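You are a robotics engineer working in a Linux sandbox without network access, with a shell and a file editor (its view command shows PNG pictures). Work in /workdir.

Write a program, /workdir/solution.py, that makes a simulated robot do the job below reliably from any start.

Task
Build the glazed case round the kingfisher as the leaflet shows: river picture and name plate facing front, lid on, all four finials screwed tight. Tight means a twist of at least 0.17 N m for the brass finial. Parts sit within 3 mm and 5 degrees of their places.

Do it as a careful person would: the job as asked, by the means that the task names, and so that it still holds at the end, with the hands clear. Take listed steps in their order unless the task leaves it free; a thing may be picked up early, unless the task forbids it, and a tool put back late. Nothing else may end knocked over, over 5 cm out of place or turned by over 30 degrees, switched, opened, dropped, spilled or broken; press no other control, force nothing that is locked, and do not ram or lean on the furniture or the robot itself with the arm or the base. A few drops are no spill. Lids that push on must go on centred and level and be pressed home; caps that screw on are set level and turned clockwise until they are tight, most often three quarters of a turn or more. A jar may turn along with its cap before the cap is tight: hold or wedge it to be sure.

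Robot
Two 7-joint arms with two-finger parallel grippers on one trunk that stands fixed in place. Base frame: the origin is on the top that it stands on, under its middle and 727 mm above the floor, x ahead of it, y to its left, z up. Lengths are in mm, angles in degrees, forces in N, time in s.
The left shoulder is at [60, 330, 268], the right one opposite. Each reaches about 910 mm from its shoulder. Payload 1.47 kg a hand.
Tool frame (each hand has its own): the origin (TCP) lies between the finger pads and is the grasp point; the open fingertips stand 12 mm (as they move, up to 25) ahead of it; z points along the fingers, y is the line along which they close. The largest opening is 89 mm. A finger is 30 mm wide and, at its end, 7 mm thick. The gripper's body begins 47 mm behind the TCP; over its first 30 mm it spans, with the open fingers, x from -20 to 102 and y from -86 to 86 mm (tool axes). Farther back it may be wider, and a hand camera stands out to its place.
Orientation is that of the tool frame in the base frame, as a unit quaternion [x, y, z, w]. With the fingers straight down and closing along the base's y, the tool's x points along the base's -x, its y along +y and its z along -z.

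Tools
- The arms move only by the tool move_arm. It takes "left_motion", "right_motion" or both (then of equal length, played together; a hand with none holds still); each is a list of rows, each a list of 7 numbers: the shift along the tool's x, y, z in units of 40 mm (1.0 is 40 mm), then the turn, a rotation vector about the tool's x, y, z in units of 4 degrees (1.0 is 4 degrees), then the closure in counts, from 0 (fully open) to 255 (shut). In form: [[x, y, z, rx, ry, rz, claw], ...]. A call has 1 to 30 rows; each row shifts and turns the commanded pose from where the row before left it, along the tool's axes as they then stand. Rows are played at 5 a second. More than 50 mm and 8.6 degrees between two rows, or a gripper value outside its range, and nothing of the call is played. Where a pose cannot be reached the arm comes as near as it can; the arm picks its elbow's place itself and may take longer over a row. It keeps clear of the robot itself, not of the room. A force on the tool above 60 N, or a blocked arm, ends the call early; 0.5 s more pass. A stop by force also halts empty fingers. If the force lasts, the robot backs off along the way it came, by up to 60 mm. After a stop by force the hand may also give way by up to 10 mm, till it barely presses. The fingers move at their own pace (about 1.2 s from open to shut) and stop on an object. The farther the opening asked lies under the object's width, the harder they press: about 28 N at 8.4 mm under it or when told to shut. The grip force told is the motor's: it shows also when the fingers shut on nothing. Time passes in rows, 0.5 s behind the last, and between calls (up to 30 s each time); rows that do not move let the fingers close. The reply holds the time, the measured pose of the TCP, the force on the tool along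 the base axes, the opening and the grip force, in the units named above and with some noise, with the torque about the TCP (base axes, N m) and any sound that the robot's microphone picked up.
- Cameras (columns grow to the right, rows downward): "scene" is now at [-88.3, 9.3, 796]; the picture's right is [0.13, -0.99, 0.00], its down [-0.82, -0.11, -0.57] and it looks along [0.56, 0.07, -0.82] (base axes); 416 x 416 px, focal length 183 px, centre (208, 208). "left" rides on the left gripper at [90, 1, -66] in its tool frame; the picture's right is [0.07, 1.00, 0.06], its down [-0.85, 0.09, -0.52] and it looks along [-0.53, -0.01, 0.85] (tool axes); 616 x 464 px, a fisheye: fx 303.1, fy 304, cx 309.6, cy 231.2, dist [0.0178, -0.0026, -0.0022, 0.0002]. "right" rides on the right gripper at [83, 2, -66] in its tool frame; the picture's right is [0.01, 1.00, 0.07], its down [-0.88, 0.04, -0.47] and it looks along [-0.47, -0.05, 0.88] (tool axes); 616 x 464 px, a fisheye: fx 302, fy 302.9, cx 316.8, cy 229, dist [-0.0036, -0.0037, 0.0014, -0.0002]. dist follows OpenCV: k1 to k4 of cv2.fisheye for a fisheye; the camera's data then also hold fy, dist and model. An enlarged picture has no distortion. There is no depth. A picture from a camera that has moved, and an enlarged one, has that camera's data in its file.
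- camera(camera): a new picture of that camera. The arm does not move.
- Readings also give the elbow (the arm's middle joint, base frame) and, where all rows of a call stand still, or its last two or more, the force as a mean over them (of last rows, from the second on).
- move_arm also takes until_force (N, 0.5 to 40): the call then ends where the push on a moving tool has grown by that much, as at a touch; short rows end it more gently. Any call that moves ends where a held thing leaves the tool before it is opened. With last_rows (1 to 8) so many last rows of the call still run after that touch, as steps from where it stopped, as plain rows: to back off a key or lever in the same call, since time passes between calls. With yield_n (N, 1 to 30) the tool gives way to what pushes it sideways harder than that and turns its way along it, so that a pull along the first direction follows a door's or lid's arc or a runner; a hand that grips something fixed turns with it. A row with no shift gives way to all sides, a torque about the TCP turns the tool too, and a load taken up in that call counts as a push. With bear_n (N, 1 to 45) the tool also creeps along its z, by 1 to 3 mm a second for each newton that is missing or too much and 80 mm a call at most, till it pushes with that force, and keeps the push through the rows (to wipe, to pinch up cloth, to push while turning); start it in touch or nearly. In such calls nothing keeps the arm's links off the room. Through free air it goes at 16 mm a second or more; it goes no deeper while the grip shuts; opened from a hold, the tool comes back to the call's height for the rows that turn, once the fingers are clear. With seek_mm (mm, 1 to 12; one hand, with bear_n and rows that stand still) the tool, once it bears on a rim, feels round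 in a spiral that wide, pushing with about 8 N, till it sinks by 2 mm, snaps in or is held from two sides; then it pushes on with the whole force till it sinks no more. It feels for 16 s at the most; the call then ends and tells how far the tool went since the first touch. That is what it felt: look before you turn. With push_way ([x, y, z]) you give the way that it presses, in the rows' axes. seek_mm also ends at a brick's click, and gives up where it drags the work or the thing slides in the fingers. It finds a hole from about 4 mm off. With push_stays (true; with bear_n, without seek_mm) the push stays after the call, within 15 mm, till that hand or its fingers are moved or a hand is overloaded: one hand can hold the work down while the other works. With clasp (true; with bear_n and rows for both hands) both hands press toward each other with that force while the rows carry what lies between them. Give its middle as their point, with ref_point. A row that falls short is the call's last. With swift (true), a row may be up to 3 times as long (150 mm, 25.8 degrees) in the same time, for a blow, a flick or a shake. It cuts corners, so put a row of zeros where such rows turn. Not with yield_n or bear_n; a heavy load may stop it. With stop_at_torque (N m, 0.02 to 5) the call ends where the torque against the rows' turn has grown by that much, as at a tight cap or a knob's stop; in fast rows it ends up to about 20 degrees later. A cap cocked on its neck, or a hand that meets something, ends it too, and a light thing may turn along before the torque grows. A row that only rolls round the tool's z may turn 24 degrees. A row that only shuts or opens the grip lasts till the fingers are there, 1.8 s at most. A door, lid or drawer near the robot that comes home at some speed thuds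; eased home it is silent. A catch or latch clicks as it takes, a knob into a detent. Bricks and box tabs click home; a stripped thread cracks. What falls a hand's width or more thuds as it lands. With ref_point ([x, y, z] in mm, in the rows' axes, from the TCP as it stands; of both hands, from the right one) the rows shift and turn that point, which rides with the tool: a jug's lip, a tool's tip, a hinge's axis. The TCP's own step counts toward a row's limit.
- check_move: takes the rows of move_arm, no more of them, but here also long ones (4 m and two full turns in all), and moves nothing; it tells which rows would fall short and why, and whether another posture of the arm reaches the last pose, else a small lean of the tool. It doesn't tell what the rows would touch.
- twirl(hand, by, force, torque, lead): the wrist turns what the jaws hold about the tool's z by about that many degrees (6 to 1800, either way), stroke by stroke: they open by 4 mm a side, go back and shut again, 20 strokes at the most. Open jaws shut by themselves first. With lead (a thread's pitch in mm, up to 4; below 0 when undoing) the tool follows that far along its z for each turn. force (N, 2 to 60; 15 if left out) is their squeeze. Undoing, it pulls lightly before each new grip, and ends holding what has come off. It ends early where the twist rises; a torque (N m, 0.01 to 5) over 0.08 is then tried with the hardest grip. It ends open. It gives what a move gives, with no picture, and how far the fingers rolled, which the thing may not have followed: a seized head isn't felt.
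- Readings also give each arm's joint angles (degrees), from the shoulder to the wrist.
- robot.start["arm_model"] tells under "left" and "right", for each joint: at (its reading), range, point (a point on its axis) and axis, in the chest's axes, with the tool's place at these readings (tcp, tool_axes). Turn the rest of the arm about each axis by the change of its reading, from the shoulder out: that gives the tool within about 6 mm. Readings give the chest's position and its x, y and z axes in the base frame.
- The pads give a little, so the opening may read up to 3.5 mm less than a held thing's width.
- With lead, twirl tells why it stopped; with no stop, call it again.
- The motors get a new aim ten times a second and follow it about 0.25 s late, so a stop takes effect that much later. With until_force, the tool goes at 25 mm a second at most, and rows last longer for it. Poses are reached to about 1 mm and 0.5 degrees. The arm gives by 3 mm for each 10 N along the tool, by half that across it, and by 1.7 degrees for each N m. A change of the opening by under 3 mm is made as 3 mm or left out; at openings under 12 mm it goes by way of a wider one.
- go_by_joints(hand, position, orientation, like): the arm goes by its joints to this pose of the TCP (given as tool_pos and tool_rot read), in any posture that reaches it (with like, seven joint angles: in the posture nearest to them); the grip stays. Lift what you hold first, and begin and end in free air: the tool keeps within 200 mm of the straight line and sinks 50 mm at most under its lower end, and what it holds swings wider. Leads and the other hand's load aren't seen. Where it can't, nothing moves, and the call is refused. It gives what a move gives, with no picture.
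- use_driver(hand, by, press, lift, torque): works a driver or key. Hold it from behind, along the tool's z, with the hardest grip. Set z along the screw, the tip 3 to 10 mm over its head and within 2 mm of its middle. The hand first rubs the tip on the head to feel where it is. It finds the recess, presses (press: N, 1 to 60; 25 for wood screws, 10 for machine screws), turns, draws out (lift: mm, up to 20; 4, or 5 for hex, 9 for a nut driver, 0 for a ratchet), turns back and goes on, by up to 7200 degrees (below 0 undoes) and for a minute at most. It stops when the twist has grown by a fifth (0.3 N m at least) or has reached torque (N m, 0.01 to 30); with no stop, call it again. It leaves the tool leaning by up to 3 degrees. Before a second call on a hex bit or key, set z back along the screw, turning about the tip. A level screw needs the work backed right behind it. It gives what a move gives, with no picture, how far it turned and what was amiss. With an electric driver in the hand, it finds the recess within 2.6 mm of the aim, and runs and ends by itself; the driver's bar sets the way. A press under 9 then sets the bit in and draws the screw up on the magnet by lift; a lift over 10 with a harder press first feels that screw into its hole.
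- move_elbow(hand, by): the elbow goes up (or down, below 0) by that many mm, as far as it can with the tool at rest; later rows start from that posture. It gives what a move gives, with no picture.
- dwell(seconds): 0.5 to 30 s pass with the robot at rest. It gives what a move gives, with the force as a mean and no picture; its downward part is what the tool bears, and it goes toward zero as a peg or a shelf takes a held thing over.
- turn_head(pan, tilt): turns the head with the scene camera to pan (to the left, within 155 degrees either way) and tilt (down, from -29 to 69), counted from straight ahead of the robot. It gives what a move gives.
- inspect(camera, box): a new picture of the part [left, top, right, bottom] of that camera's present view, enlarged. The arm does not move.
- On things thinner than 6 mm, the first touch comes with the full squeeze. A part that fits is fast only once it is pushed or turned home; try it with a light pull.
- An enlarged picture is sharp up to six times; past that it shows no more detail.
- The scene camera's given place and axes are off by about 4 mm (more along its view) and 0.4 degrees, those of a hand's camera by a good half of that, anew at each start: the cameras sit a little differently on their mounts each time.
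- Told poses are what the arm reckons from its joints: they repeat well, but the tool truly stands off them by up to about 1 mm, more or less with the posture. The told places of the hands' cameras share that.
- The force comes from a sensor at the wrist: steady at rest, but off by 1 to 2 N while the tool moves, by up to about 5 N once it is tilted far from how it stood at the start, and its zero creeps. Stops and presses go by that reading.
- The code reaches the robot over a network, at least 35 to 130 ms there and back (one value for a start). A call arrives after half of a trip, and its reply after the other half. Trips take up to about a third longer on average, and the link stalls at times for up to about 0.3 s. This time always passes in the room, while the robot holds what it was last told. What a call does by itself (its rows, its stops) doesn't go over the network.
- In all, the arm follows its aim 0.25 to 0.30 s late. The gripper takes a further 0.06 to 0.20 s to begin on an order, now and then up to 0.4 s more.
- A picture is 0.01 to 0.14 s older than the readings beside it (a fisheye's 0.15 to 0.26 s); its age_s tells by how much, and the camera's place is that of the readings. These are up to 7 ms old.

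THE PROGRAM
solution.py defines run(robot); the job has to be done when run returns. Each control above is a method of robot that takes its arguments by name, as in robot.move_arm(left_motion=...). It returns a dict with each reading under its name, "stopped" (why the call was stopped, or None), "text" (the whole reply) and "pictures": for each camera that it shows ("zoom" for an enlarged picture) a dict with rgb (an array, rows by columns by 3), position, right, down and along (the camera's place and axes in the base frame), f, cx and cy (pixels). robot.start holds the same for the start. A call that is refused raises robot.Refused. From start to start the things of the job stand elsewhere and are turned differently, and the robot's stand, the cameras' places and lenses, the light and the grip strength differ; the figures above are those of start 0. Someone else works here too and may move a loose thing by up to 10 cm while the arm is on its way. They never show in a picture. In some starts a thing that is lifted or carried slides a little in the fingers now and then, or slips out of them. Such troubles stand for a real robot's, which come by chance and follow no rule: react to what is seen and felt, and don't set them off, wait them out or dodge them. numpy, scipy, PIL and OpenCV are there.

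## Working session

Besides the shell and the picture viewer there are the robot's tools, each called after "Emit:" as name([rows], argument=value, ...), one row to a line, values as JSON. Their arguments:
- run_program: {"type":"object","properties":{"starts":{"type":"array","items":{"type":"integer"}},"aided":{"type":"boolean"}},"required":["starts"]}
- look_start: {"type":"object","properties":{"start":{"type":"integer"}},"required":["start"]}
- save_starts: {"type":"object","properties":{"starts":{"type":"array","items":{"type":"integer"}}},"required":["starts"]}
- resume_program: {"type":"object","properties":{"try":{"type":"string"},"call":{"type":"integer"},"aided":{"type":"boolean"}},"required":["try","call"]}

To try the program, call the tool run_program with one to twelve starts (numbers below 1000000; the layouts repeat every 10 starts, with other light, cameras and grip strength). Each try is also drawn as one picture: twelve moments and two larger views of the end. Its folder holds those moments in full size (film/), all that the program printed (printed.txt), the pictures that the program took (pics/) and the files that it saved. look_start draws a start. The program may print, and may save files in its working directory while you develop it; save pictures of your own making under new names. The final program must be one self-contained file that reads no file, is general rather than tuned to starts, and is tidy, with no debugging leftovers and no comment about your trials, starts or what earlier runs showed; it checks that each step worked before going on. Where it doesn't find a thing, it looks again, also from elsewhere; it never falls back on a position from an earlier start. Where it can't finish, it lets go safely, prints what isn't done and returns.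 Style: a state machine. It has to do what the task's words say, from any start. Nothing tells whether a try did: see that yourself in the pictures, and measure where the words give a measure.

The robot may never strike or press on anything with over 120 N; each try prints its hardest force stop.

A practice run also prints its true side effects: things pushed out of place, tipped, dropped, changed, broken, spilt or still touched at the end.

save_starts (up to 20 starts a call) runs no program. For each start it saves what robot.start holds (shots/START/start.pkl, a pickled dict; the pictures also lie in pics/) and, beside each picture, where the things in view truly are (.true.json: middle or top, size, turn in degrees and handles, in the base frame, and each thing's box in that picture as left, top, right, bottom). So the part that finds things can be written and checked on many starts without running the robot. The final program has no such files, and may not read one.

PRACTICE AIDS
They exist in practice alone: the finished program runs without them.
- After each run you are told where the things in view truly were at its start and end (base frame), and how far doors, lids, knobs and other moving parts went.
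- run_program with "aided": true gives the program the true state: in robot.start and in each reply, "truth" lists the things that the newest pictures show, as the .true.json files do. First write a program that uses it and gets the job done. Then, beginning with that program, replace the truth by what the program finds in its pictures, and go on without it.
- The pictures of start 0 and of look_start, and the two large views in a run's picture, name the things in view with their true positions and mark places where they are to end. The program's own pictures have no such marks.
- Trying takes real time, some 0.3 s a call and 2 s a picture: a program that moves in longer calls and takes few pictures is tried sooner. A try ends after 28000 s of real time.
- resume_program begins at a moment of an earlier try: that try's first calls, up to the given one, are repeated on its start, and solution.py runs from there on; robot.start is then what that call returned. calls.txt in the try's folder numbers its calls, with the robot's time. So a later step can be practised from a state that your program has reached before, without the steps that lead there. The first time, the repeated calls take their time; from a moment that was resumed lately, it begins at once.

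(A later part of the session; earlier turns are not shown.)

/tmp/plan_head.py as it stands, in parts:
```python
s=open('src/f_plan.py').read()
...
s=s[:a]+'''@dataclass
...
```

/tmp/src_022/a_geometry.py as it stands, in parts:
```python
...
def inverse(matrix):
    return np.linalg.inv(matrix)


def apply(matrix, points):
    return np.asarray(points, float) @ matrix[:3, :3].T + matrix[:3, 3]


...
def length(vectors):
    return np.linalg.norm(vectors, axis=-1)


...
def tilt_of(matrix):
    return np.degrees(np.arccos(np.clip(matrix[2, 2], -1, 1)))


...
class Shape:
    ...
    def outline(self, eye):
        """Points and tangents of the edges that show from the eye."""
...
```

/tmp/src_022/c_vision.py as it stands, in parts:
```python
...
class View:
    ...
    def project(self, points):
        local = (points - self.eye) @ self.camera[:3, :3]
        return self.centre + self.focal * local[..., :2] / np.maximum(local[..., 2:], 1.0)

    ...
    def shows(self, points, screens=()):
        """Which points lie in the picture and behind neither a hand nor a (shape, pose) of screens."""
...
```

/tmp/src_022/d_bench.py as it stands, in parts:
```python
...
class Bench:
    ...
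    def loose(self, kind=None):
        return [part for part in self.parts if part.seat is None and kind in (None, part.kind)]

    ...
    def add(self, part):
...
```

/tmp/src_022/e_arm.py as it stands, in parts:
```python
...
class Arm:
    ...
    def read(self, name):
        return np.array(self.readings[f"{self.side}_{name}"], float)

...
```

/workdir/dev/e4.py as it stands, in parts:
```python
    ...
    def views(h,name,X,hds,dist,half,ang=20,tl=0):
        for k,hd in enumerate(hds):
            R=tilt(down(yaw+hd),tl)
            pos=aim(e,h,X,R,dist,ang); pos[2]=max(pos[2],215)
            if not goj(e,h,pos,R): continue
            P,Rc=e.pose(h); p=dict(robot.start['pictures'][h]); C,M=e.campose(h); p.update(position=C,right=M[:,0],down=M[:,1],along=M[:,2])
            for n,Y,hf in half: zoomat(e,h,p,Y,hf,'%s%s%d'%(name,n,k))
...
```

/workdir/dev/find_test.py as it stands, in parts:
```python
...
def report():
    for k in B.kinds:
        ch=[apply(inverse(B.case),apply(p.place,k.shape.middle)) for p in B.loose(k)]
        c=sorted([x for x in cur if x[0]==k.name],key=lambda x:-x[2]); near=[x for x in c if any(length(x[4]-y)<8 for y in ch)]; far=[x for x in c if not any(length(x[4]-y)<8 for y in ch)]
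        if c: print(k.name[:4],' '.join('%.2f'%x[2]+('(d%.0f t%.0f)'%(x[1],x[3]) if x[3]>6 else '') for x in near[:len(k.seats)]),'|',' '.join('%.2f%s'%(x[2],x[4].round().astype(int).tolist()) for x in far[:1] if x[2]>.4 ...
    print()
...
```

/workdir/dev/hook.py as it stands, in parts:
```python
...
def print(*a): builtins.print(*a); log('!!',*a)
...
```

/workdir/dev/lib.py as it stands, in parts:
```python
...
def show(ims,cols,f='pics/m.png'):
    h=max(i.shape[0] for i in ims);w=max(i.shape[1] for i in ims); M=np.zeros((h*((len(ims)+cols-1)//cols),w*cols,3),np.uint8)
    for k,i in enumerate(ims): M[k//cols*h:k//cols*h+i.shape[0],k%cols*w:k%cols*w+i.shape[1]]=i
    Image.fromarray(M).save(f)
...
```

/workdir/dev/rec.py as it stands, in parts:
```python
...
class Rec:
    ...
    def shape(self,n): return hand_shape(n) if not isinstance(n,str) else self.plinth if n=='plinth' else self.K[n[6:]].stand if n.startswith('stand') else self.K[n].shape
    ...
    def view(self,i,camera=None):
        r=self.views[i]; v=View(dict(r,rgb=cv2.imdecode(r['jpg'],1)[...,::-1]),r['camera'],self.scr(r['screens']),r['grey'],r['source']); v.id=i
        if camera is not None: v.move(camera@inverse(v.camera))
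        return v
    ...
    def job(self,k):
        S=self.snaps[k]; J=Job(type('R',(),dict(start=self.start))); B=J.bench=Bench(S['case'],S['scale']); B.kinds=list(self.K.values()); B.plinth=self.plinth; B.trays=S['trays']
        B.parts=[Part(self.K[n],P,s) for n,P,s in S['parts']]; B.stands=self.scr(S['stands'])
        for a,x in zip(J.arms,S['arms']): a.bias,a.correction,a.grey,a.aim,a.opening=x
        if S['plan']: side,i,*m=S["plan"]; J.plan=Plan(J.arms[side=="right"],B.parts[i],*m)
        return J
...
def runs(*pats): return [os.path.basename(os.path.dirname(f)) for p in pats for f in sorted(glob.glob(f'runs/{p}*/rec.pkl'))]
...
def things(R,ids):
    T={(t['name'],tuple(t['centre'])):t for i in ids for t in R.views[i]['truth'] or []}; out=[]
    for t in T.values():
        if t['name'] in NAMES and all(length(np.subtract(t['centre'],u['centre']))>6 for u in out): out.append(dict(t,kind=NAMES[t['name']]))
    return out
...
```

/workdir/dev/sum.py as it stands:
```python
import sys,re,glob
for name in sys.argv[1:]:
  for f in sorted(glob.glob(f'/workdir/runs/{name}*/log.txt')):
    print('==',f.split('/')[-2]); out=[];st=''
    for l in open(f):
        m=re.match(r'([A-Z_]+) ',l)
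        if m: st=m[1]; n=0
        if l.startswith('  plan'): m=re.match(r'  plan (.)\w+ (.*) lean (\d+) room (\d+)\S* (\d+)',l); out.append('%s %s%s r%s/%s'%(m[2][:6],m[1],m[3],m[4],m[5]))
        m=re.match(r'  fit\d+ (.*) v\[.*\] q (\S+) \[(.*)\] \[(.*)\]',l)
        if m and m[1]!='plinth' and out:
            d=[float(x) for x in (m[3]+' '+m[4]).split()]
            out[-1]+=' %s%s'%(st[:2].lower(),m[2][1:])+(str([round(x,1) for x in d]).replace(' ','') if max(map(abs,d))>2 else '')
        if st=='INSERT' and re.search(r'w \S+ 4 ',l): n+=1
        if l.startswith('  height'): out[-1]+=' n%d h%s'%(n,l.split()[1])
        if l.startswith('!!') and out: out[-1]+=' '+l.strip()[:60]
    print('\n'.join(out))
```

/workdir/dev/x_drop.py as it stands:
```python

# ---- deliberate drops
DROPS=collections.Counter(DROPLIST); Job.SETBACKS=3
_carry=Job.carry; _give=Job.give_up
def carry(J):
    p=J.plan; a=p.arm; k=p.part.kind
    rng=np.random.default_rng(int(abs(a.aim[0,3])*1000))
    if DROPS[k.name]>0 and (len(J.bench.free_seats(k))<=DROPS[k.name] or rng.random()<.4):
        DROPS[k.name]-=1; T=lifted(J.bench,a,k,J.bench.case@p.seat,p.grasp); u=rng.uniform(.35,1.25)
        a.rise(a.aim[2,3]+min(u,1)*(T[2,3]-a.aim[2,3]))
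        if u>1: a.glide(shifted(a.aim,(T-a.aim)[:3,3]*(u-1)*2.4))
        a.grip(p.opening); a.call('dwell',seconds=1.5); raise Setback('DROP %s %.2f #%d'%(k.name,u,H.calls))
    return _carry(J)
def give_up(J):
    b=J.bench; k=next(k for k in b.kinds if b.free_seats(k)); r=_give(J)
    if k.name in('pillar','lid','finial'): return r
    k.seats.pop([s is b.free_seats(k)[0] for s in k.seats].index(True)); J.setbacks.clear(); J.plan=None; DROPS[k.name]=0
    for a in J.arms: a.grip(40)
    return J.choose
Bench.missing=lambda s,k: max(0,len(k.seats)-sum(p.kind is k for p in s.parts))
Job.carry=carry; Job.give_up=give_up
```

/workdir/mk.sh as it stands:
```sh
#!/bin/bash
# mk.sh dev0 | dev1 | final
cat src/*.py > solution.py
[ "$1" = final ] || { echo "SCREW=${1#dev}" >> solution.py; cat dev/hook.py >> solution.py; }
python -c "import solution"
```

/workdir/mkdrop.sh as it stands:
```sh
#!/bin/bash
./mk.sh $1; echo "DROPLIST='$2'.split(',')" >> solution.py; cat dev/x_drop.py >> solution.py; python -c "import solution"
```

View /workdir/pics/m.png

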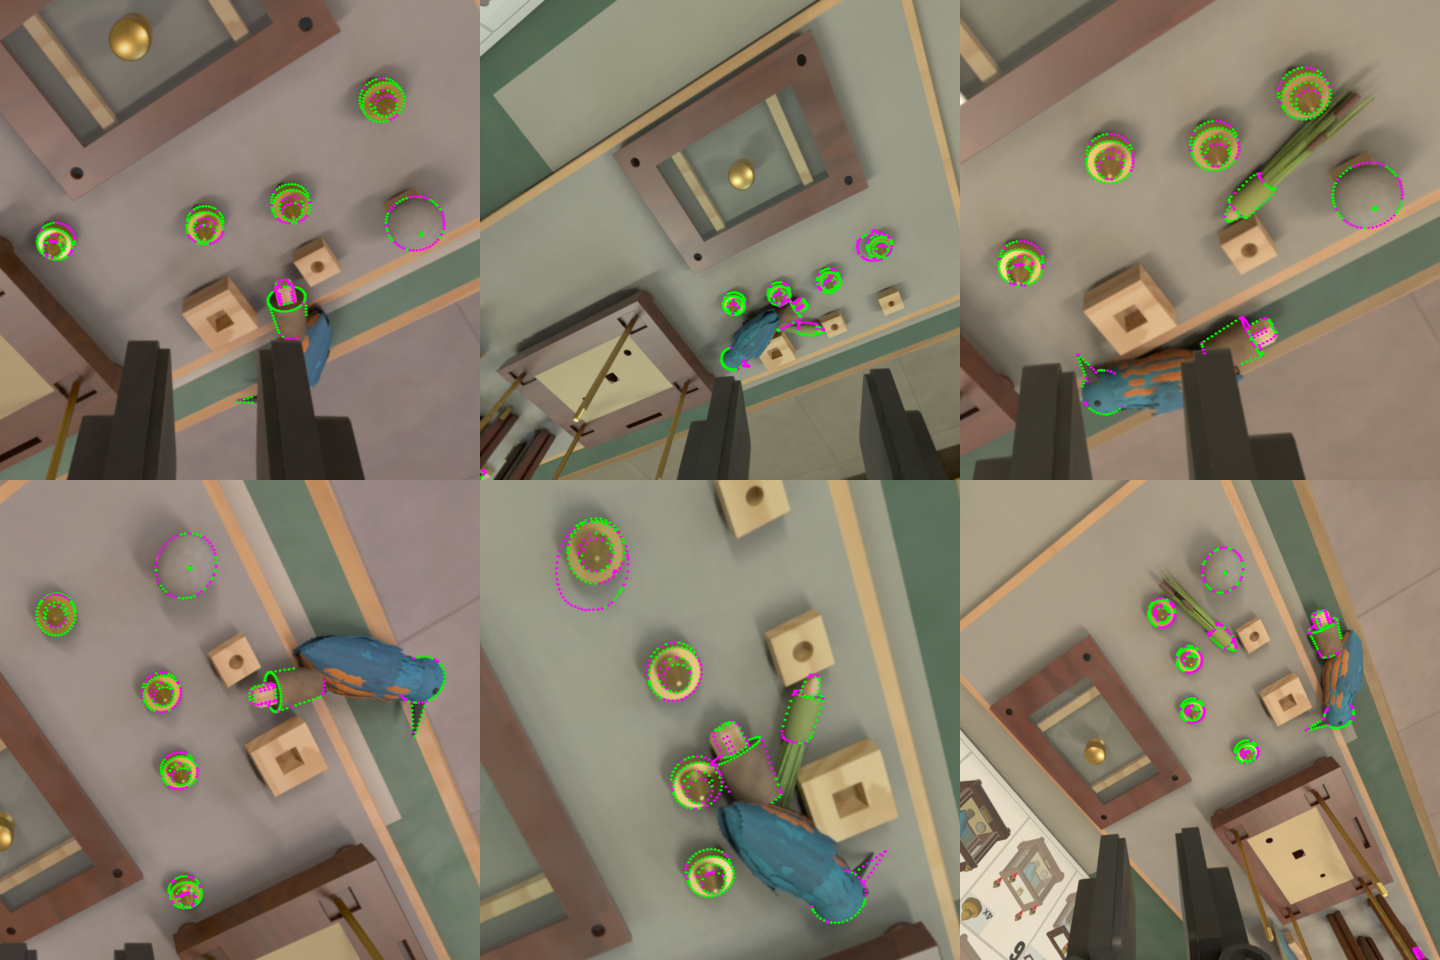

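```bash
cd /workdir && ./mkdrop.sh dev0 "name plate,pebble,reed tuft,kingfisher,pillar,pillar,narrow pane,finial"
```

```text
(no output)
```

Emit:
run_program(starts=[46,7,58,60], aided=true)

```text
start 46: the program ran to its end; ended at 2444 s after 2929 calls; force stops 0; side effects: none; picture: runs/023_start46/film.png
truly, at the start (base frame, mm): case plinth middle [442.0, -10.0, 89.0], turned 39.0 degrees; grooved pillar middle [346.0, -169.0, 65.0], turned -145.0 degrees; grooved pillar middle [285.0, -215.0, 65.0], turned 55.0 degrees; grooved pillar middle [300.0, -129.0, 65.0], turned -116.0 degrees; grooved pillar middle [255.0, -148.0, 65.0], turned -37.0 degrees; painted backdrop middle [232.0, -61.0, 67.0], turned 39.0 degrees; narrow pane middle [120.0, -152.0, 67.0], turned 39.0 degrees; narrow pane middle [167.0, -210.0, 67.0], turned 39.0 degrees; wide pane middle [159.0, -30.0, 67.0], turned 39.0 degrees; kingfisher middle [612.0, 55.0, 64.0], turned 39.0 degrees; reed tuft middle [680.0, 111.0, 54.0], turned 41.0 degrees; river pebble middle [731.0, 152.0, 21.0], turned 66.0 degrees; kingfisher name plate middle [223.0, -270.0, 20.0], turned -141.0 degrees; case lid middle [555.0, 249.0, 25.0], turned 39.0 degrees; brass finial middle [564.0, 86.0, 15.0], turned 76.0 degrees; brass finial middle [612.0, 120.0, 15.0], turned -55.0 degrees
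truly, at the end (base frame, mm): case plinth middle [442.0, -10.0, 89.0], turned 39.0 degrees; grooved pillar middle [346.0, -17.0, 96.0], turned -51.0 degrees; grooved pillar middle [468.0, 84.0, 96.0], turned 39.0 degrees; grooved pillar middle [406.0, -92.0, 96.0], turned -143.0 degrees; grooved pillar middle [529.0, 8.0, 96.0], turned -50.0 degrees; painted backdrop middle [407.0, 33.0, 98.0], turned 39.0 degrees; narrow pane middle [499.0, 46.0, 98.0], turned 129.0 degrees; narrow pane middle [377.0, -54.0, 98.0], turned -51.0 degrees; wide pane middle [468.0, -42.0, 98.0], turned 39.0 degrees; kingfisher middle [376.0, 102.0, 12.0], turned -174.0 degrees; reed tuft middle [423.0, 112.0, 9.0], turned 115.0 degrees; river pebble middle [635.0, 212.0, 17.0], turned -136.0 degrees; kingfisher name plate middle [482.0, -60.0, 43.0], turned 39.0 degrees; case lid middle [438.0, -4.0, 173.0], turned 39.0 degrees; brass finial middle [345.0, -16.0, 184.0], turned 21.0 degrees; brass finial middle [406.0, -92.0, 184.0], turned -52.0 degrees
carry: DROP name plate 0.88 #165
carry: DROP pebble 1.09 #383
choose: no hand can take the pebble to its place
choose: no hand can take the pebble to its place
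choose: no hand can take the pebble to its place
Not done: pebble x 1, reed tuft x 1, kingfisher x 1, pillar x 4, backdrop x 1, wide pane x 1, narrow pane x 2, lid x 1, finial x 4
carry: DROP reed tuft 1.11 #845
carry: DROP kingfisher 1.25 #1069
pick: the fingers missed the kingfisher
carry: go_by_joints was refused: it found no way there; nothing moved
recover: go_by_joints was refused: it found no way there; nothing moved
Not done: kingfisher x 1, pillar x 4, backdrop x 1, wide pane x 1, narrow pane x 2, lid x 1, finial x 4
carry: DROP pillar 0.81 #1441
carry: DROP pillar 1.15 #1679
approach: the arm fell short
carry: DROP narrow pane 0.67 #2203
approach: the arm fell short
carry: DROP finial 1.02 #2620
The case is built and all four finials are tight.
sim 2444 real 4398

start 7: the program ran to its end; ended at 2742 s after 3350 calls; force stops 0; side effects: none; picture: runs/023_start7/film.png
truly, at the start (base frame, mm): case plinth middle [445.0, 30.0, 90.0], turned 44.0 degrees; grooved pillar middle [356.0, -125.0, 67.0], turned -136.0 degrees; grooved pillar middle [331.0, -162.0, 67.0], turned 99.0 degrees; grooved pillar middle [310.0, -99.0, 67.0], turned -125.0 degrees; grooved pillar middle [271.0, -124.0, 67.0], turned 16.0 degrees; painted backdrop middle [240.0, -39.0, 68.0], turned 44.0 degrees; narrow pane middle [138.0, -140.0, 68.0], turned 44.0 degrees; narrow pane middle [189.0, -193.0, 68.0], turned 44.0 degrees; wide pane middle [165.0, -16.0, 68.0], turned 44.0 degrees; kingfisher middle [608.0, 108.0, 65.0], turned 44.0 degrees; reed tuft middle [671.0, 170.0, 55.0], turned 32.0 degrees; river pebble middle [718.0, 215.0, 23.0], turned 31.0 degrees; kingfisher name plate middle [250.0, -248.0, 22.0], turned -136.0 degrees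; case lid middle [535.0, 296.0, 26.0], turned 44.0 degrees; brass finial middle [559.0, 162.0, 17.0], turned 159.0 degrees; brass finial middle [602.0, 188.0, 17.0], turned -10.0 degrees
truly, at the end (base frame, mm): case plinth middle [445.0, 29.0, 90.0], turned 45.0 degrees; grooved pillar middle [529.0, 56.0, 97.0], turned -132.0 degrees; grooved pillar middle [417.0, -55.0, 97.0], turned 135.0 degrees; grooved pillar middle [462.0, 124.0, 97.0], turned -47.0 degrees; grooved pillar middle [349.0, 13.0, 97.0], turned 135.0 degrees; painted backdrop middle [405.0, 68.0, 99.0], turned 45.0 degrees; narrow pane middle [496.0, 90.0, 99.0], turned 134.0 degrees; narrow pane middle [181.0, -121.0, 23.0], turned 46.0 degrees; wide pane middle [473.0, 1.0, 99.0], turned 44.0 degrees; kingfisher middle [555.0, 220.0, 26.0], turned -42.0 degrees; reed tuft middle [538.0, 219.0, 11.0], turned 106.0 degrees; river pebble middle [697.0, 293.0, 18.0], turned 151.0 degrees; kingfisher name plate middle [490.0, -16.0, 44.0], turned 44.0 degrees; case lid middle [440.0, 34.0, 175.0], turned 45.0 degrees; brass finial middle [559.0, 162.0, 17.0], turned 159.0 degrees; brass finial middle [583.0, 135.0, 13.0], turned -4.0 degrees
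carry: DROP name plate 0.44 #162
carry: DROP pebble 0.50 #367
choose: no hand can take the pebble to its place
insert: the pebble does not find its way in
insert: the pebble does not find its way in
Not done: pebble x 1, reed tuft x 1, kingfisher x 1, pillar x 4, backdrop x 1, wide pane x 1, narrow pane x 2, lid x 1, finial x 4
carry: DROP reed tuft 0.77 #797
choose: no hand can take the reed tuft to its place
choose: no hand can take the reed tuft to its place
choose: no hand can take the reed tuft to its place
Not done: reed tuft x 1, kingfisher x 1, pillar x 4, backdrop x 1, wide pane x 1, narrow pane x 2, lid x 1, finial x 4
carry: DROP kingfisher 0.86 #1262
choose: no kingfisher is to be seen
choose: no hand can take the kingfisher to its place
choose: no hand can take the kingfisher to its place
Not done: kingfisher x 1, pillar x 4, backdrop x 1, wide pane x 1, narrow pane x 2, lid x 1, finial x 4
carry: DROP pillar 1.12 #1722
carry: DROP pillar 0.68 #1883
carry: DROP narrow pane 0.88 #2326
choose: no hand can take the narrow pane to its place
choose: no narrow pane is to be seen
choose: no narrow pane is to be seen
Not done: narrow pane x 1, lid x 1, finial x 4
carry: DROP finial 0.87 #2871
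carry: the part slipped out of the fingers
pick: the hand met something on its way to the finial
pick: the hand met something on its way to the finial
Not done: finial x 3
sim 2742 real 4830

start 58: the program ran to its end; ended at 2583 s after 3552 calls; force stops 0; side effects: none; picture: runs/023_start58/film.png
truly, at the start (base frame, mm): case plinth middle [466.0, 7.0, 87.0], turned 47.0 degrees; grooved pillar middle [386.0, -151.0, 64.0], turned -133.0 degrees; grooved pillar middle [335.0, -218.0, 64.0], turned -47.0 degrees; grooved pillar middle [342.0, -111.0, 64.0], turned -133.0 degrees; grooved pillar middle [301.0, -179.0, 64.0], turned -87.0 degrees; painted backdrop middle [266.0, -73.0, 66.0], turned 47.0 degrees; narrow pane middle [169.0, -178.0, 66.0], turned 47.0 degrees; narrow pane middle [224.0, -228.0, 66.0], turned 47.0 degrees; wide pane middle [190.0, -53.0, 66.0], turned 47.0 degrees; kingfisher middle [623.0, 95.0, 63.0], turned 42.0 degrees; reed tuft middle [683.0, 159.0, 53.0], turned 3.0 degrees; river pebble middle [726.0, 207.0, 20.0], turned -99.0 degrees; kingfisher name plate middle [287.0, -280.0, 20.0], turned -133.0 degrees; case lid middle [540.0, 277.0, 24.0], turned 47.0 degrees; brass finial middle [569.0, 120.0, 14.0], turned 23.0 degrees; brass finial middle [601.0, 190.0, 14.0], turned -118.0 degrees
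truly, at the end (base frame, mm): case plinth middle [466.0, 7.0, 87.0], turned 48.0 degrees; grooved pillar middle [372.0, -14.0, 94.0], turned -132.0 degrees; grooved pillar middle [477.0, 103.0, 94.0], turned 50.0 degrees; grooved pillar middle [443.0, -79.0, 94.0], turned -132.0 degrees; grooved pillar middle [548.0, 38.0, 94.0], turned -43.0 degrees; painted backdrop middle [424.0, 44.0, 96.0], turned 48.0 degrees; narrow pane middle [514.0, 70.0, 96.0], turned -43.0 degrees; narrow pane middle [225.0, -148.0, 16.0], turned 47.0 degrees; wide pane middle [495.0, -20.0, 96.0], turned 48.0 degrees; kingfisher middle [542.0, 169.0, 12.0], turned 108.0 degrees; reed tuft middle [479.0, 62.0, 75.0], turned -6.0 degrees; river pebble middle [671.0, 269.0, 15.0], turned -151.0 degrees; kingfisher name plate middle [272.0, -268.0, 10.0], turned -133.0 degrees; case lid middle [461.0, 11.0, 171.0], turned 48.0 degrees; brass finial middle [588.0, 97.0, 11.0], turned 63.0 degrees; brass finial middle [548.0, 38.0, 182.0], turned -168.0 degrees
carry: DROP name plate 0.99 #161
choose: no hand can take the name plate to its place
choose: no hand can take the name plate to its place
choose: no hand can take the name plate to its place
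Not done: name plate x 1, pebble x 1, reed tuft x 1, kingfisher x 1, pillar x 4, backdrop x 1, wide pane x 1, narrow pane x 2, lid x 1, finial x 4
carry: DROP pebble 0.87 #626
choose: no hand can take the pebble to its place
choose: no hand can take the pebble to its place
choose: no hand can take the pebble to its place
Not done: pebble x 1, reed tuft x 1, kingfisher x 1, pillar x 4, backdrop x 1, wide pane x 1, narrow pane x 2, lid x 1, finial x 4
carry: DROP reed tuft 0.90 #1088
carry: DROP kingfisher 0.87 #1308
choose: no hand can take the kingfisher to its place
choose: no hand can take the kingfisher to its place
choose: no hand can take the kingfisher to its place
Not done: kingfisher x 1, pillar x 4, backdrop x 1, wide pane x 1, narrow pane x 2, lid x 1, finial x 4
carry: DROP pillar 0.97 #1807
carry: DROP pillar 1.16 #2040
carry: DROP narrow pane 0.75 #2351
choose: no narrow pane is to be seen
choose: no hand can take the narrow pane to its place
choose: no hand can take the narrow pane to its place
Not done: narrow pane x 1, lid x 1, finial x 4
carry: DROP finial 0.82 #2884
choose: no hand can take the finial to its place
choose: no hand can take the finial to its place
choose: no hand can take the finial to its place
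choose: no hand can take the finial to its place
Not done: finial x 1
sim 2583 real 4722

start 60: the program ran to its end; ended at 1515 s after 2444 calls; force stops 0; side effects: none; picture: runs/023_start60/film.png
truly, at the start (base frame, mm): case plinth middle [525.0, 31.0, 88.0], turned 58.0 degrees; grooved pillar middle [460.0, -137.0, 64.0], turned -18.0 degrees; grooved pillar middle [451.0, -173.0, 64.0], turned 106.0 degrees; grooved pillar middle [407.0, -124.0, 64.0], turned 135.0 degrees; grooved pillar middle [390.0, -159.0, 64.0], turned -119.0 degrees; painted backdrop middle [261.0, -78.0, 66.0], turned 58.0 degrees; narrow pane middle [263.0, -206.0, 66.0], turned 58.0 degrees; narrow pane middle [326.0, -246.0, 66.0], turned 58.0 degrees; wide pane middle [340.0, -84.0, 66.0], turned 58.0 degrees; kingfisher middle [666.0, 146.0, 63.0], turned 58.0 degrees; reed tuft middle [713.0, 221.0, 53.0], turned 19.0 degrees; river pebble middle [748.0, 276.0, 20.0], turned -65.0 degrees; kingfisher name plate middle [398.0, -286.0, 19.0], turned -122.0 degrees; case lid middle [551.0, 313.0, 24.0], turned 58.0 degrees; brass finial middle [596.0, 193.0, 14.0], turned 88.0 degrees; brass finial middle [631.0, 232.0, 14.0], turned -64.0 degrees
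truly, at the end (base frame, mm): case plinth middle [554.0, 1.0, 98.0], turned 55.0 degrees; grooved pillar middle [480.0, -164.0, 71.0], turned -20.0 degrees; grooved pillar middle [469.0, -198.0, 69.0], turned 103.0 degrees; grooved pillar middle [428.0, -148.0, 77.0], turned 133.0 degrees; grooved pillar middle [409.0, -183.0, 76.0], turned -122.0 degrees; painted backdrop middle [291.0, -101.0, 94.0], turned 55.0 degrees; narrow pane middle [287.0, -228.0, 86.0], turned 55.0 degrees; narrow pane middle [348.0, -271.0, 78.0], turned 55.0 degrees; wide pane middle [369.0, -110.0, 86.0], turned 55.0 degrees; kingfisher middle [697.0, 112.0, 67.0], turned 55.0 degrees; reed tuft middle [746.0, 185.0, 57.0], turned 17.0 degrees; river pebble middle [489.0, 186.0, 7.0], turned -62.0 degrees; kingfisher name plate middle [534.0, -67.0, 46.0], turned -13.0 degrees; case lid middle [587.0, 284.0, 49.0], turned 55.0 degrees; brass finial middle [625.0, 164.0, 28.0], turned 85.0 degrees; brass finial middle [707.0, 202.0, 19.0], turned -103.0 degrees
carry: DROP name plate 0.61 #162
carry: the part slipped out of the fingers
choose: no hand can take the name plate to its place
choose: no hand can take the name plate to its place
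Not done: name plate x 1, pebble x 1, reed tuft x 1, kingfisher x 1, pillar x 4, backdrop x 1, wide pane x 1, narrow pane x 2, lid x 1, finial x 4
carry: DROP pebble 1.13 #657
survey: the case is not where it stood
survey: the case is not where it stood
survey: the case is not where it stood
Not done: pebble x 1, reed tuft x 1, kingfisher x 1, pillar x 4, backdrop x 1, wide pane x 1, narrow pane x 2, lid x 1, finial x 4
approach: the reed tuft is not where it was
survey: the case is not where it stood
survey: the case is not where it stood
survey: the case is not where it stood
Not done: reed tuft x 1, kingfisher x 1, pillar x 4, backdrop x 1, wide pane x 1, narrow pane x 2, lid x 1, finial x 4
approach: the kingfisher is not where it was
survey: the case is not where it stood
survey: the case is not where it stood
survey: the case is not where it stood
Not done: kingfisher x 1, pillar x 4, backdrop x 1, wide pane x 1, narrow pane x 2, lid x 1, finial x 4
approach: the pillar is not where it was
survey: the case is not where it stood
survey: the case is not where it stood
survey: the case is not where it stood
Not done: pillar x 4, backdrop x 1, wide pane x 1, narrow pane x 2, lid x 1, finial x 4
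sim 1515 real 3061
```

```bash
cd /workdir && python dev/sum.py 023 | cut -c1-260 | grep -n "DROP\|==\|ha\.\|!!" | sed 's/choose: no hand can take the/NOHAND/g; s/to its place//g; s/!! Not done.*//' | cut -c1-250
```

```text
1:== 023_start46
2:name p r36 r14/5 ap.95 ap.98 !! carry: DROP name plate 0.88 #165
4:pebble l12 r15/17 ap.82 ap.84 !! carry: DROP pebble 1.09 #383 !! NOHAND pebble  !! NOHAND pebble  !! NOHAND pebble  
5:reed t l24 r19/11 ap.81 ap.92 !! carry: DROP reed tuft 1.11 #845
6:reed t l64 r0/17 ap.78 ap.72 ha.69[0.9,0.6,-2.2,-0.0,1.5,-0.1] ha.66 al.66 al.66 n0 h0.0 ve.65
7:kingfi l12 r20/15 ap.83 ap.84 !! carry: DROP kingfisher 1.25 #1069
8:kingfi r124 r4/15 ap.65[-0.5,0.0,0.5,0.8,-6.5,1.4] ap.68[1.1,-3.3,-1.3,-0.9,-5.0,-0.3] !! pick: the fingers missed the kingfisher
9:kingfi r119 r0/15 ap.72 ap.71 ha.69[-0.7,-0.7,0.2,-2.3,0.1,-0.3] ha.64 !! carry: go_by_joints was refused: it found no way there; n !! recover: go_by_joints was refused: it found no way there; 
10:pillar r0 r20/13 ap.89 ap.87 !! carry: DROP pillar 0.81 #1441
13:pillar r0 r20/13 ap.87 ap.84 !! carry: DROP pillar 1.15 #1679
15:pillar r90 r20/13 ap.82[-0.7,-0.7,-1.7,-3.7,-0.1,0.2] ap.83[0.0,-0.4,0.9,2.6,0.2,-0.0] ha.75[-0.0,-0.2,-2.2,0.1,-4.7,0.3] ha.72 al.78 al.76 n0 h-1.0 ve.73
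18:narrow l0 r20/20 ap.92 !! approach: the arm fell short
20:narrow r24 r20/13 ap.92 ap.83 !! carry: DROP narrow pane 0.67 #2203
21:narrow l78 r0/20 ap.95 !! approach: the arm fell short
22:narrow r66 r0/20 ap.97 ap.96 ha.76 ha.75 al.72 al.68 n0 h-0.6 ve.71
24:finial l0 r20/15 ap.92 ap.82 !! carry: DROP finial 1.02 #2620
28:finial l12 r14/15 ap.87 ap.84 al.58 al.51 n1 h6.3 ve.64 !! The case is built and all four finials are tight. !! sim 2444 real 4398
29:== 023_start58
30:name p l0 r14/6 ap.97 ap.99 !! carry: DROP name plate 0.99 #161 !! NOHAND name plate  !! NOHAND name plate  !! NOHAND name plate  
31:pebble l12 r18/17 ap.91 ap.95 !! carry: DROP pebble 0.87 #626 !! NOHAND pebble  !! NOHAND pebble  !! NOHAND pebble  
32:reed t l24 r18/11 ap.94 ap.95 !! carry: DROP reed tuft 0.90 #1088
33:reed t l89 r1/16 ap.75 ap.90 ha.77 ha.84 al.86 al.83 n0 h-0.2 ve.85
34:kingfi l12 r20/14 ap.91 ap.90 !! carry: DROP kingfisher 0.87 #1308 !! NOHAND kingfisher  !! NOHAND kingfisher  !! NOHAND kingfisher  
36:pillar r0 r20/13 ap.91 ap.88 !! carry: DROP pillar 0.97 #1807
39:pillar r0 r20/13 ap.89 ap.89 !! carry: DROP pillar 1.16 #2040
44:narrow r12 r20/16 ap.90 ap.85 !! carry: DROP narrow pane 0.75 #2351 !! choose: no narrow pane is to be seen !! NOHAND narrow pane  !! NOHAND narrow pane  
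47:finial l12 r11/15 ap.91 ap.91 !! carry: DROP finial 0.82 #2884
49:finial l0 r4/14 ap.93 ap.91 al.59 al.56 n1 h5.4 ve.66 !! NOHAND finial  !! NOHAND finial  !! NOHAND finial  !! NOHAND finial to its plac
50:== 023_start60
51:name p r0 r20/8 ap.96 ap.96 !! carry: DROP name plate 0.61 #162
52:name p r113 r13/6 ap.95[-0.1,-0.4,-0.3,4.5,-0.7,-0.2] ap.97[-0.3,1.2,-0.7,-4.7,0.7,0.2] ha.90 ha.95 !! carry: the part slipped out of the fingers !! NOHAND name plate  !! NOHAND name plate  !!
53:pebble l12 r16/4 ap.93 ap.85 !! carry: DROP pebble 1.13 #657 !! survey: the case is not where it stood !! survey: the case is not where it stood !! survey: the case is not where it stood 
54:reed t l24 r18/11 ap.30[-3.1,0.9,0.0,0.0,0.0,-0.0] !! approach: the reed tuft is not where it was !! survey: the case is not where it stood !! survey: the case is not where it stood !! survey: the case is not where it stood 
55:kingfi l12 r20/20 ap.12[-3.4,-4.7,0.0,-0.0,0.0,-0.2] !! approach: the kingfisher is not where it was !! survey: the case is not where it stood !! survey: the case is not where it stood !! survey: the case is not where it stood 
56:pillar r12 r10/13 ap.13[4.4,4.7,0.0,0.5,-0.2,-0.2] !! approach: the pillar is not where it was !! survey: the case is not where it stood !! survey: the case is not where it stood !! survey: the case is not where it stood 
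57:== 023_start7
58:name p r36 r20/5 ap.97 ap.98 !! carry: DROP name plate 0.44 #162
60:pebble l12 r20/17 ap.88 ap.90 !! carry: DROP pebble 0.50 #367 !! NOHAND pebble 
61:pebble l12 r15/16 ap.78 ap.78[0.2,-0.1,-0.6,-1.6,4.1,-0.2] al.52 al.56[-1.5,-0.1,-2.3,-0.5,0.1,-0.0] !! insert: the pebble does not find its way in al.53 al.58 !! insert: the pebble does not find its way in 
62:reed t l24 r19/11 ap.88 ap.91 !! carry: DROP reed tuft 0.77 #797 !! NOHAND reed tuft  !! NOHAND reed tuft  !! NOHAND reed tuft  
63:kingfi l12 r20/20 ap.92 ap.91 !! carry: DROP kingfisher 0.86 #1262 !! choose: no kingfisher is to be seen !! NOHAND kingfisher  !! NOHAND kingfisher  
64:pillar r0 r13/13 ap.92 ap.87 !! carry: DROP pillar 1.12 #1722
65:pillar r0 r10/13 ap.91 ap.90 !! carry: DROP pillar 0.68 #1883
69:pillar r66 r8/13 ap.92[0.4,2.2,0.6,1.1,0.4,-0.0] ap.95[0.7,-1.4,2.2,-2.2,-0.2,0.0] ha.80 ha.81 al.83 al.83 n0 h-0.8 ve.83
73:narrow r12 r20/17 ap.87 ap.91 !! carry: DROP narrow pane 0.88 #2326 !! NOHAND narrow pane  !! choose: no narrow pane is to be seen !! choose: no narrow pane is to be seen 
76:finial l0 r11/15 ap.96 ap.89 !! carry: DROP finial 0.87 #2871
77:finial l24 r0/15 ap.94 ap.83 !! carry: the part slipped out of the fingers
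78:finial l0 r20/15 ap.87 ap.79 !! pick: the hand met something on its way to the finial
79:finial l0 r20/15 ap.94 ap.91 !! pick: the hand met something on its way to the finial 
```

```bash
cd /workdir && awk '/DROP pebble/{f=1} f' runs/023_start60/log.txt | head -14 | cut -c1-250; cat > /tmp/a.py <<'E'
exec(open('dev/rec.py').read())
R=Rec('023_start60')
print([(c,t['centre'],t['yaw'],t['tilt']) for c,t in R.truth if t['name']=='case plinth'])
print(sorted({t['name'] for c,t in R.truth}))
E
python /tmp/a.py; 
```

```text
!! carry: DROP pebble 1.13 #657
RECOVER pebble #657 t 538 real 1028
WAKE  #657 t 538 real 1028
    #658 l move P [213.5  22.2 317.7] F [0.8 0.  0.3] w 45.2  
SURVEY  #659 t 542 real 1032
!! survey: the case is not where it stood
RECOVER  #806 t 618 real 1260
WAKE  #806 t 618 real 1260
SURVEY  #806 t 618 real 1260
!! survey: the case is not where it stood
RECOVER  #953 t 698 real 1451
WAKE  #953 t 698 real 1451
SURVEY  #953 t 698 real 1451
!! survey: the case is not where it stood
[(1, [525.0, 31.0, 88.0], 58.0, 0), (673, [526.0, 30.0, 88.0], 57.0, 0), (675, [527.0, 30.0, 88.0], 57.0, 0), (676, [527.0, 29.0, 88.0], 57.0, 0), (682, [528.0, 29.0, 88.0], 57.0, 0), (759, [533.0, 23.0, 89.0], 57.0, 1), (760, [533.0, 22.0, 89.0], 57.0, 1), (761, [534.0, 21.0, 89.0], 57.0, 1), (762, [535.0, 20.0, 89.0], 57.0, 1), (764, [536.0, 19.0, 90.0], 56.0, 1), (765, [537.0, 18.0, 90.0], 56.0, 1), (766, [538.0, 17.0, 90.0], 56.0, 1), (767, [538.0, 16.0, 90.0], 56.0, 1), (768, [539.0, 15.0, 90.0], 56.0, 1), (769, [540.0, 14.0, 90.0], 56.0, 1), (770, [554.0, 1.0, 98.0], 55.0, 7)]
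['brass finial', 'case lid', 'case plinth', 'grooved pillar', 'kingfisher', 'kingfisher name plate', 'narrow pane', 'painted backdrop', 'reed tuft', 'river pebble', 'wide pane']
```

View /workdir/runs/023_start60/film.png

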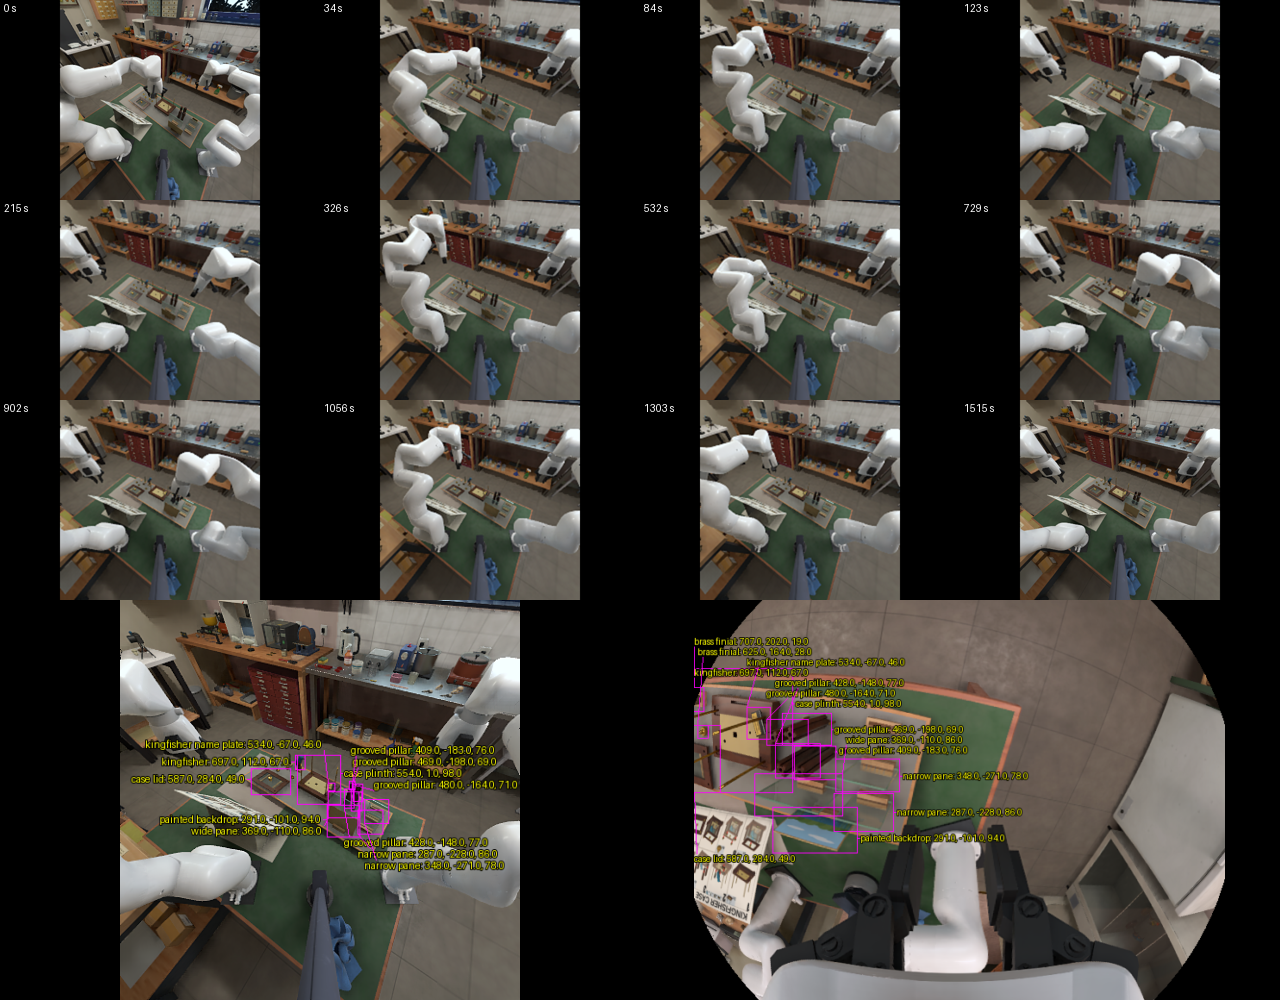

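```bash
cd /workdir && cat > dev/cases.py <<'E'
exec(open('dev/rec.py').read())
def cases(*pats):
    """every choose that follows a later survey"""
    for n in runs(*pats):
        R=Rec(n); last=None
        for k,S in enumerate(R.snaps):
            ids=[i for i,v in enumerate(R.views) if v['state']=='survey' and S['call']-165<v['call']<=S['call']]
            if S['state']=='choose' and len(ids)>8 and S['call']-R.views[ids[-1]]['call']<4:
                J=R.job(k); B=J.bench
                TT={}
                yield n,R,k,J,ids[-12:]
E
cat > /tmp/a.py <<'E'
exec(open('dev/cases.py').read())
seen=set(); ims=[]; keep=[]
for n,R,k,J,ids in cases('023'):
    B=J.bench; TT=things(R,ids)
    for t in TT:
        key=(n,t['kind'],tuple(np.round(np.array(t['centre'])/8)))
        if t['tilt']>8 and key not in seen and not any(s[:2]==key[:2] and length(np.subtract(s[2],key[2]))<2 for s in seen):
            seen.add(key); K=R.K[t['kind']]
            ps=[p for p in B.loose(K) if length(apply(p.place,K.shape.middle)-t['centre'])<25]
            print(len(ims),n[4:],k,K.name,apply(inverse(B.case),t['centre']).round(),'tilt',t['tilt'],[('d%.0f t%.0f'%(length(apply(p.place,K.shape.middle)-t['centre']),tilt_of(p.place))) for p in ps])
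            V=[R.view(i) for i in ids]; c=np.array(t['centre'],float)
            V=[v for v in V if v.shows(c[None]+[(0,0,0),(25,0,0),(-25,0,0),(0,25,0),(0,-25,0)]).all()] or V; v=min(V,key=lambda v:length((v.eye-c)[:2]))
            px=v.project(c); r=int(v.focal*max(55,length(K.shape.high-K.shape.low)*.65)/length(v.eye-c))
            im=cv2.getRectSubPix(np.clip(v.image*255,0,255).astype(np.uint8),(2*r,2*r),tuple(map(float,px))); im=cv2.resize(im,(300,300),interpolation=cv2.INTER_AREA)
            for p in ps:
                for q in v.project(apply(p.place,K.shape.outline(apply(inverse(p.place),v.eye))[0])): cv2.circle(im,tuple(int(x) for x in (q-px+r)*150/r),0,(0,255,0))
            cv2.putText(im,str(len(ims)),(4,20),0,.7,(255,255,255),2); ims.append(im)
show(ims,5)
E
python /tmp/a.py
```

```text
0 start46 6 pebble [289.  41.  15.] tilt 137 ['d5 t52']
1 start46 13 reed tuft [259.  21.   7.] tilt 89 ['d1 t88']
2 start46 17 kingfisher [143.  -0.  21.] tilt 103 ['d3 t100']
3 start46 17 reed tuft [43. 99.  7.] tilt 89 []
4 start46 23 pillar [-113. -132.    2.] tilt 90 ['d1 t90']
5 start46 23 kingfisher [ 19. 120.  10.] tilt 87 []
6 start46 23 reed tuft [62. 98.  7.] tilt 89 []
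7 start46 43 narrow pane [-312.   74.   24.] tilt 90 ['d1 t90']
8 start58 2 name plate [-335.  -50.    8.] tilt 120 ['d1 t57']
9 start58 9 pebble [331.  18.  15.] tilt 160 ['d2 t30']
10 start58 16 reed tuft [332.  38.   7.] tilt 89 ['d1 t89']
11 start58 20 kingfisher [179.  42.  13.] tilt 74 ['d4 t75']
12 start58 45 narrow pane [-277.   66.   14.] tilt 90 []
13 start58 57 finial [148. -37.   9.] tilt 126 ['d2 t123']
14 start60 2 name plate [-336. -110.   -2.] tilt 114 ['d1 t113']
15 start60 4 name plate [-67. -34.  37.] tilt 90 ['d1 t91']
16 start60 11 backdrop [-237.  119.   92.] tilt 11 []
17 start60 11 narrow pane [-346.   55.   84.] tilt 11 []
18 start60 11 narrow pane [-350.  -20.   76.] tilt 11 []
19 start60 11 wide pane [-203.   49.   84.] tilt 11 []
20 start60 11 name plate [-78. -68.  44.] tilt 88 []
21 start60 11 finial [242. -69.  17.] tilt 126 []
22 start7 2 name plate [-334.  -75.   17.] tilt 28 ['d2 t25']
23 start7 6 pebble [366.   6.  14.] tilt 180 ['d5 t22']
24 start7 14 reed tuft [181.  31.   7.] tilt 89 ['d2 t88']
25 start7 21 kingfisher [198.  32.  15.] tilt 70 []
26 start7 30 pillar [-140.  -68.   10.] tilt 90 ['d3 t90']
27 start7 46 narrow pane [-292.   71.   19.] tilt 89 []
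28 start7 60 kingfisher [201.  44.  15.] tilt 75 []
29 start7 60 finial [174. -30.   9.] tilt 126 []
30 start7 62 reed tuft [200.  60.   7.] tilt 89 []
```

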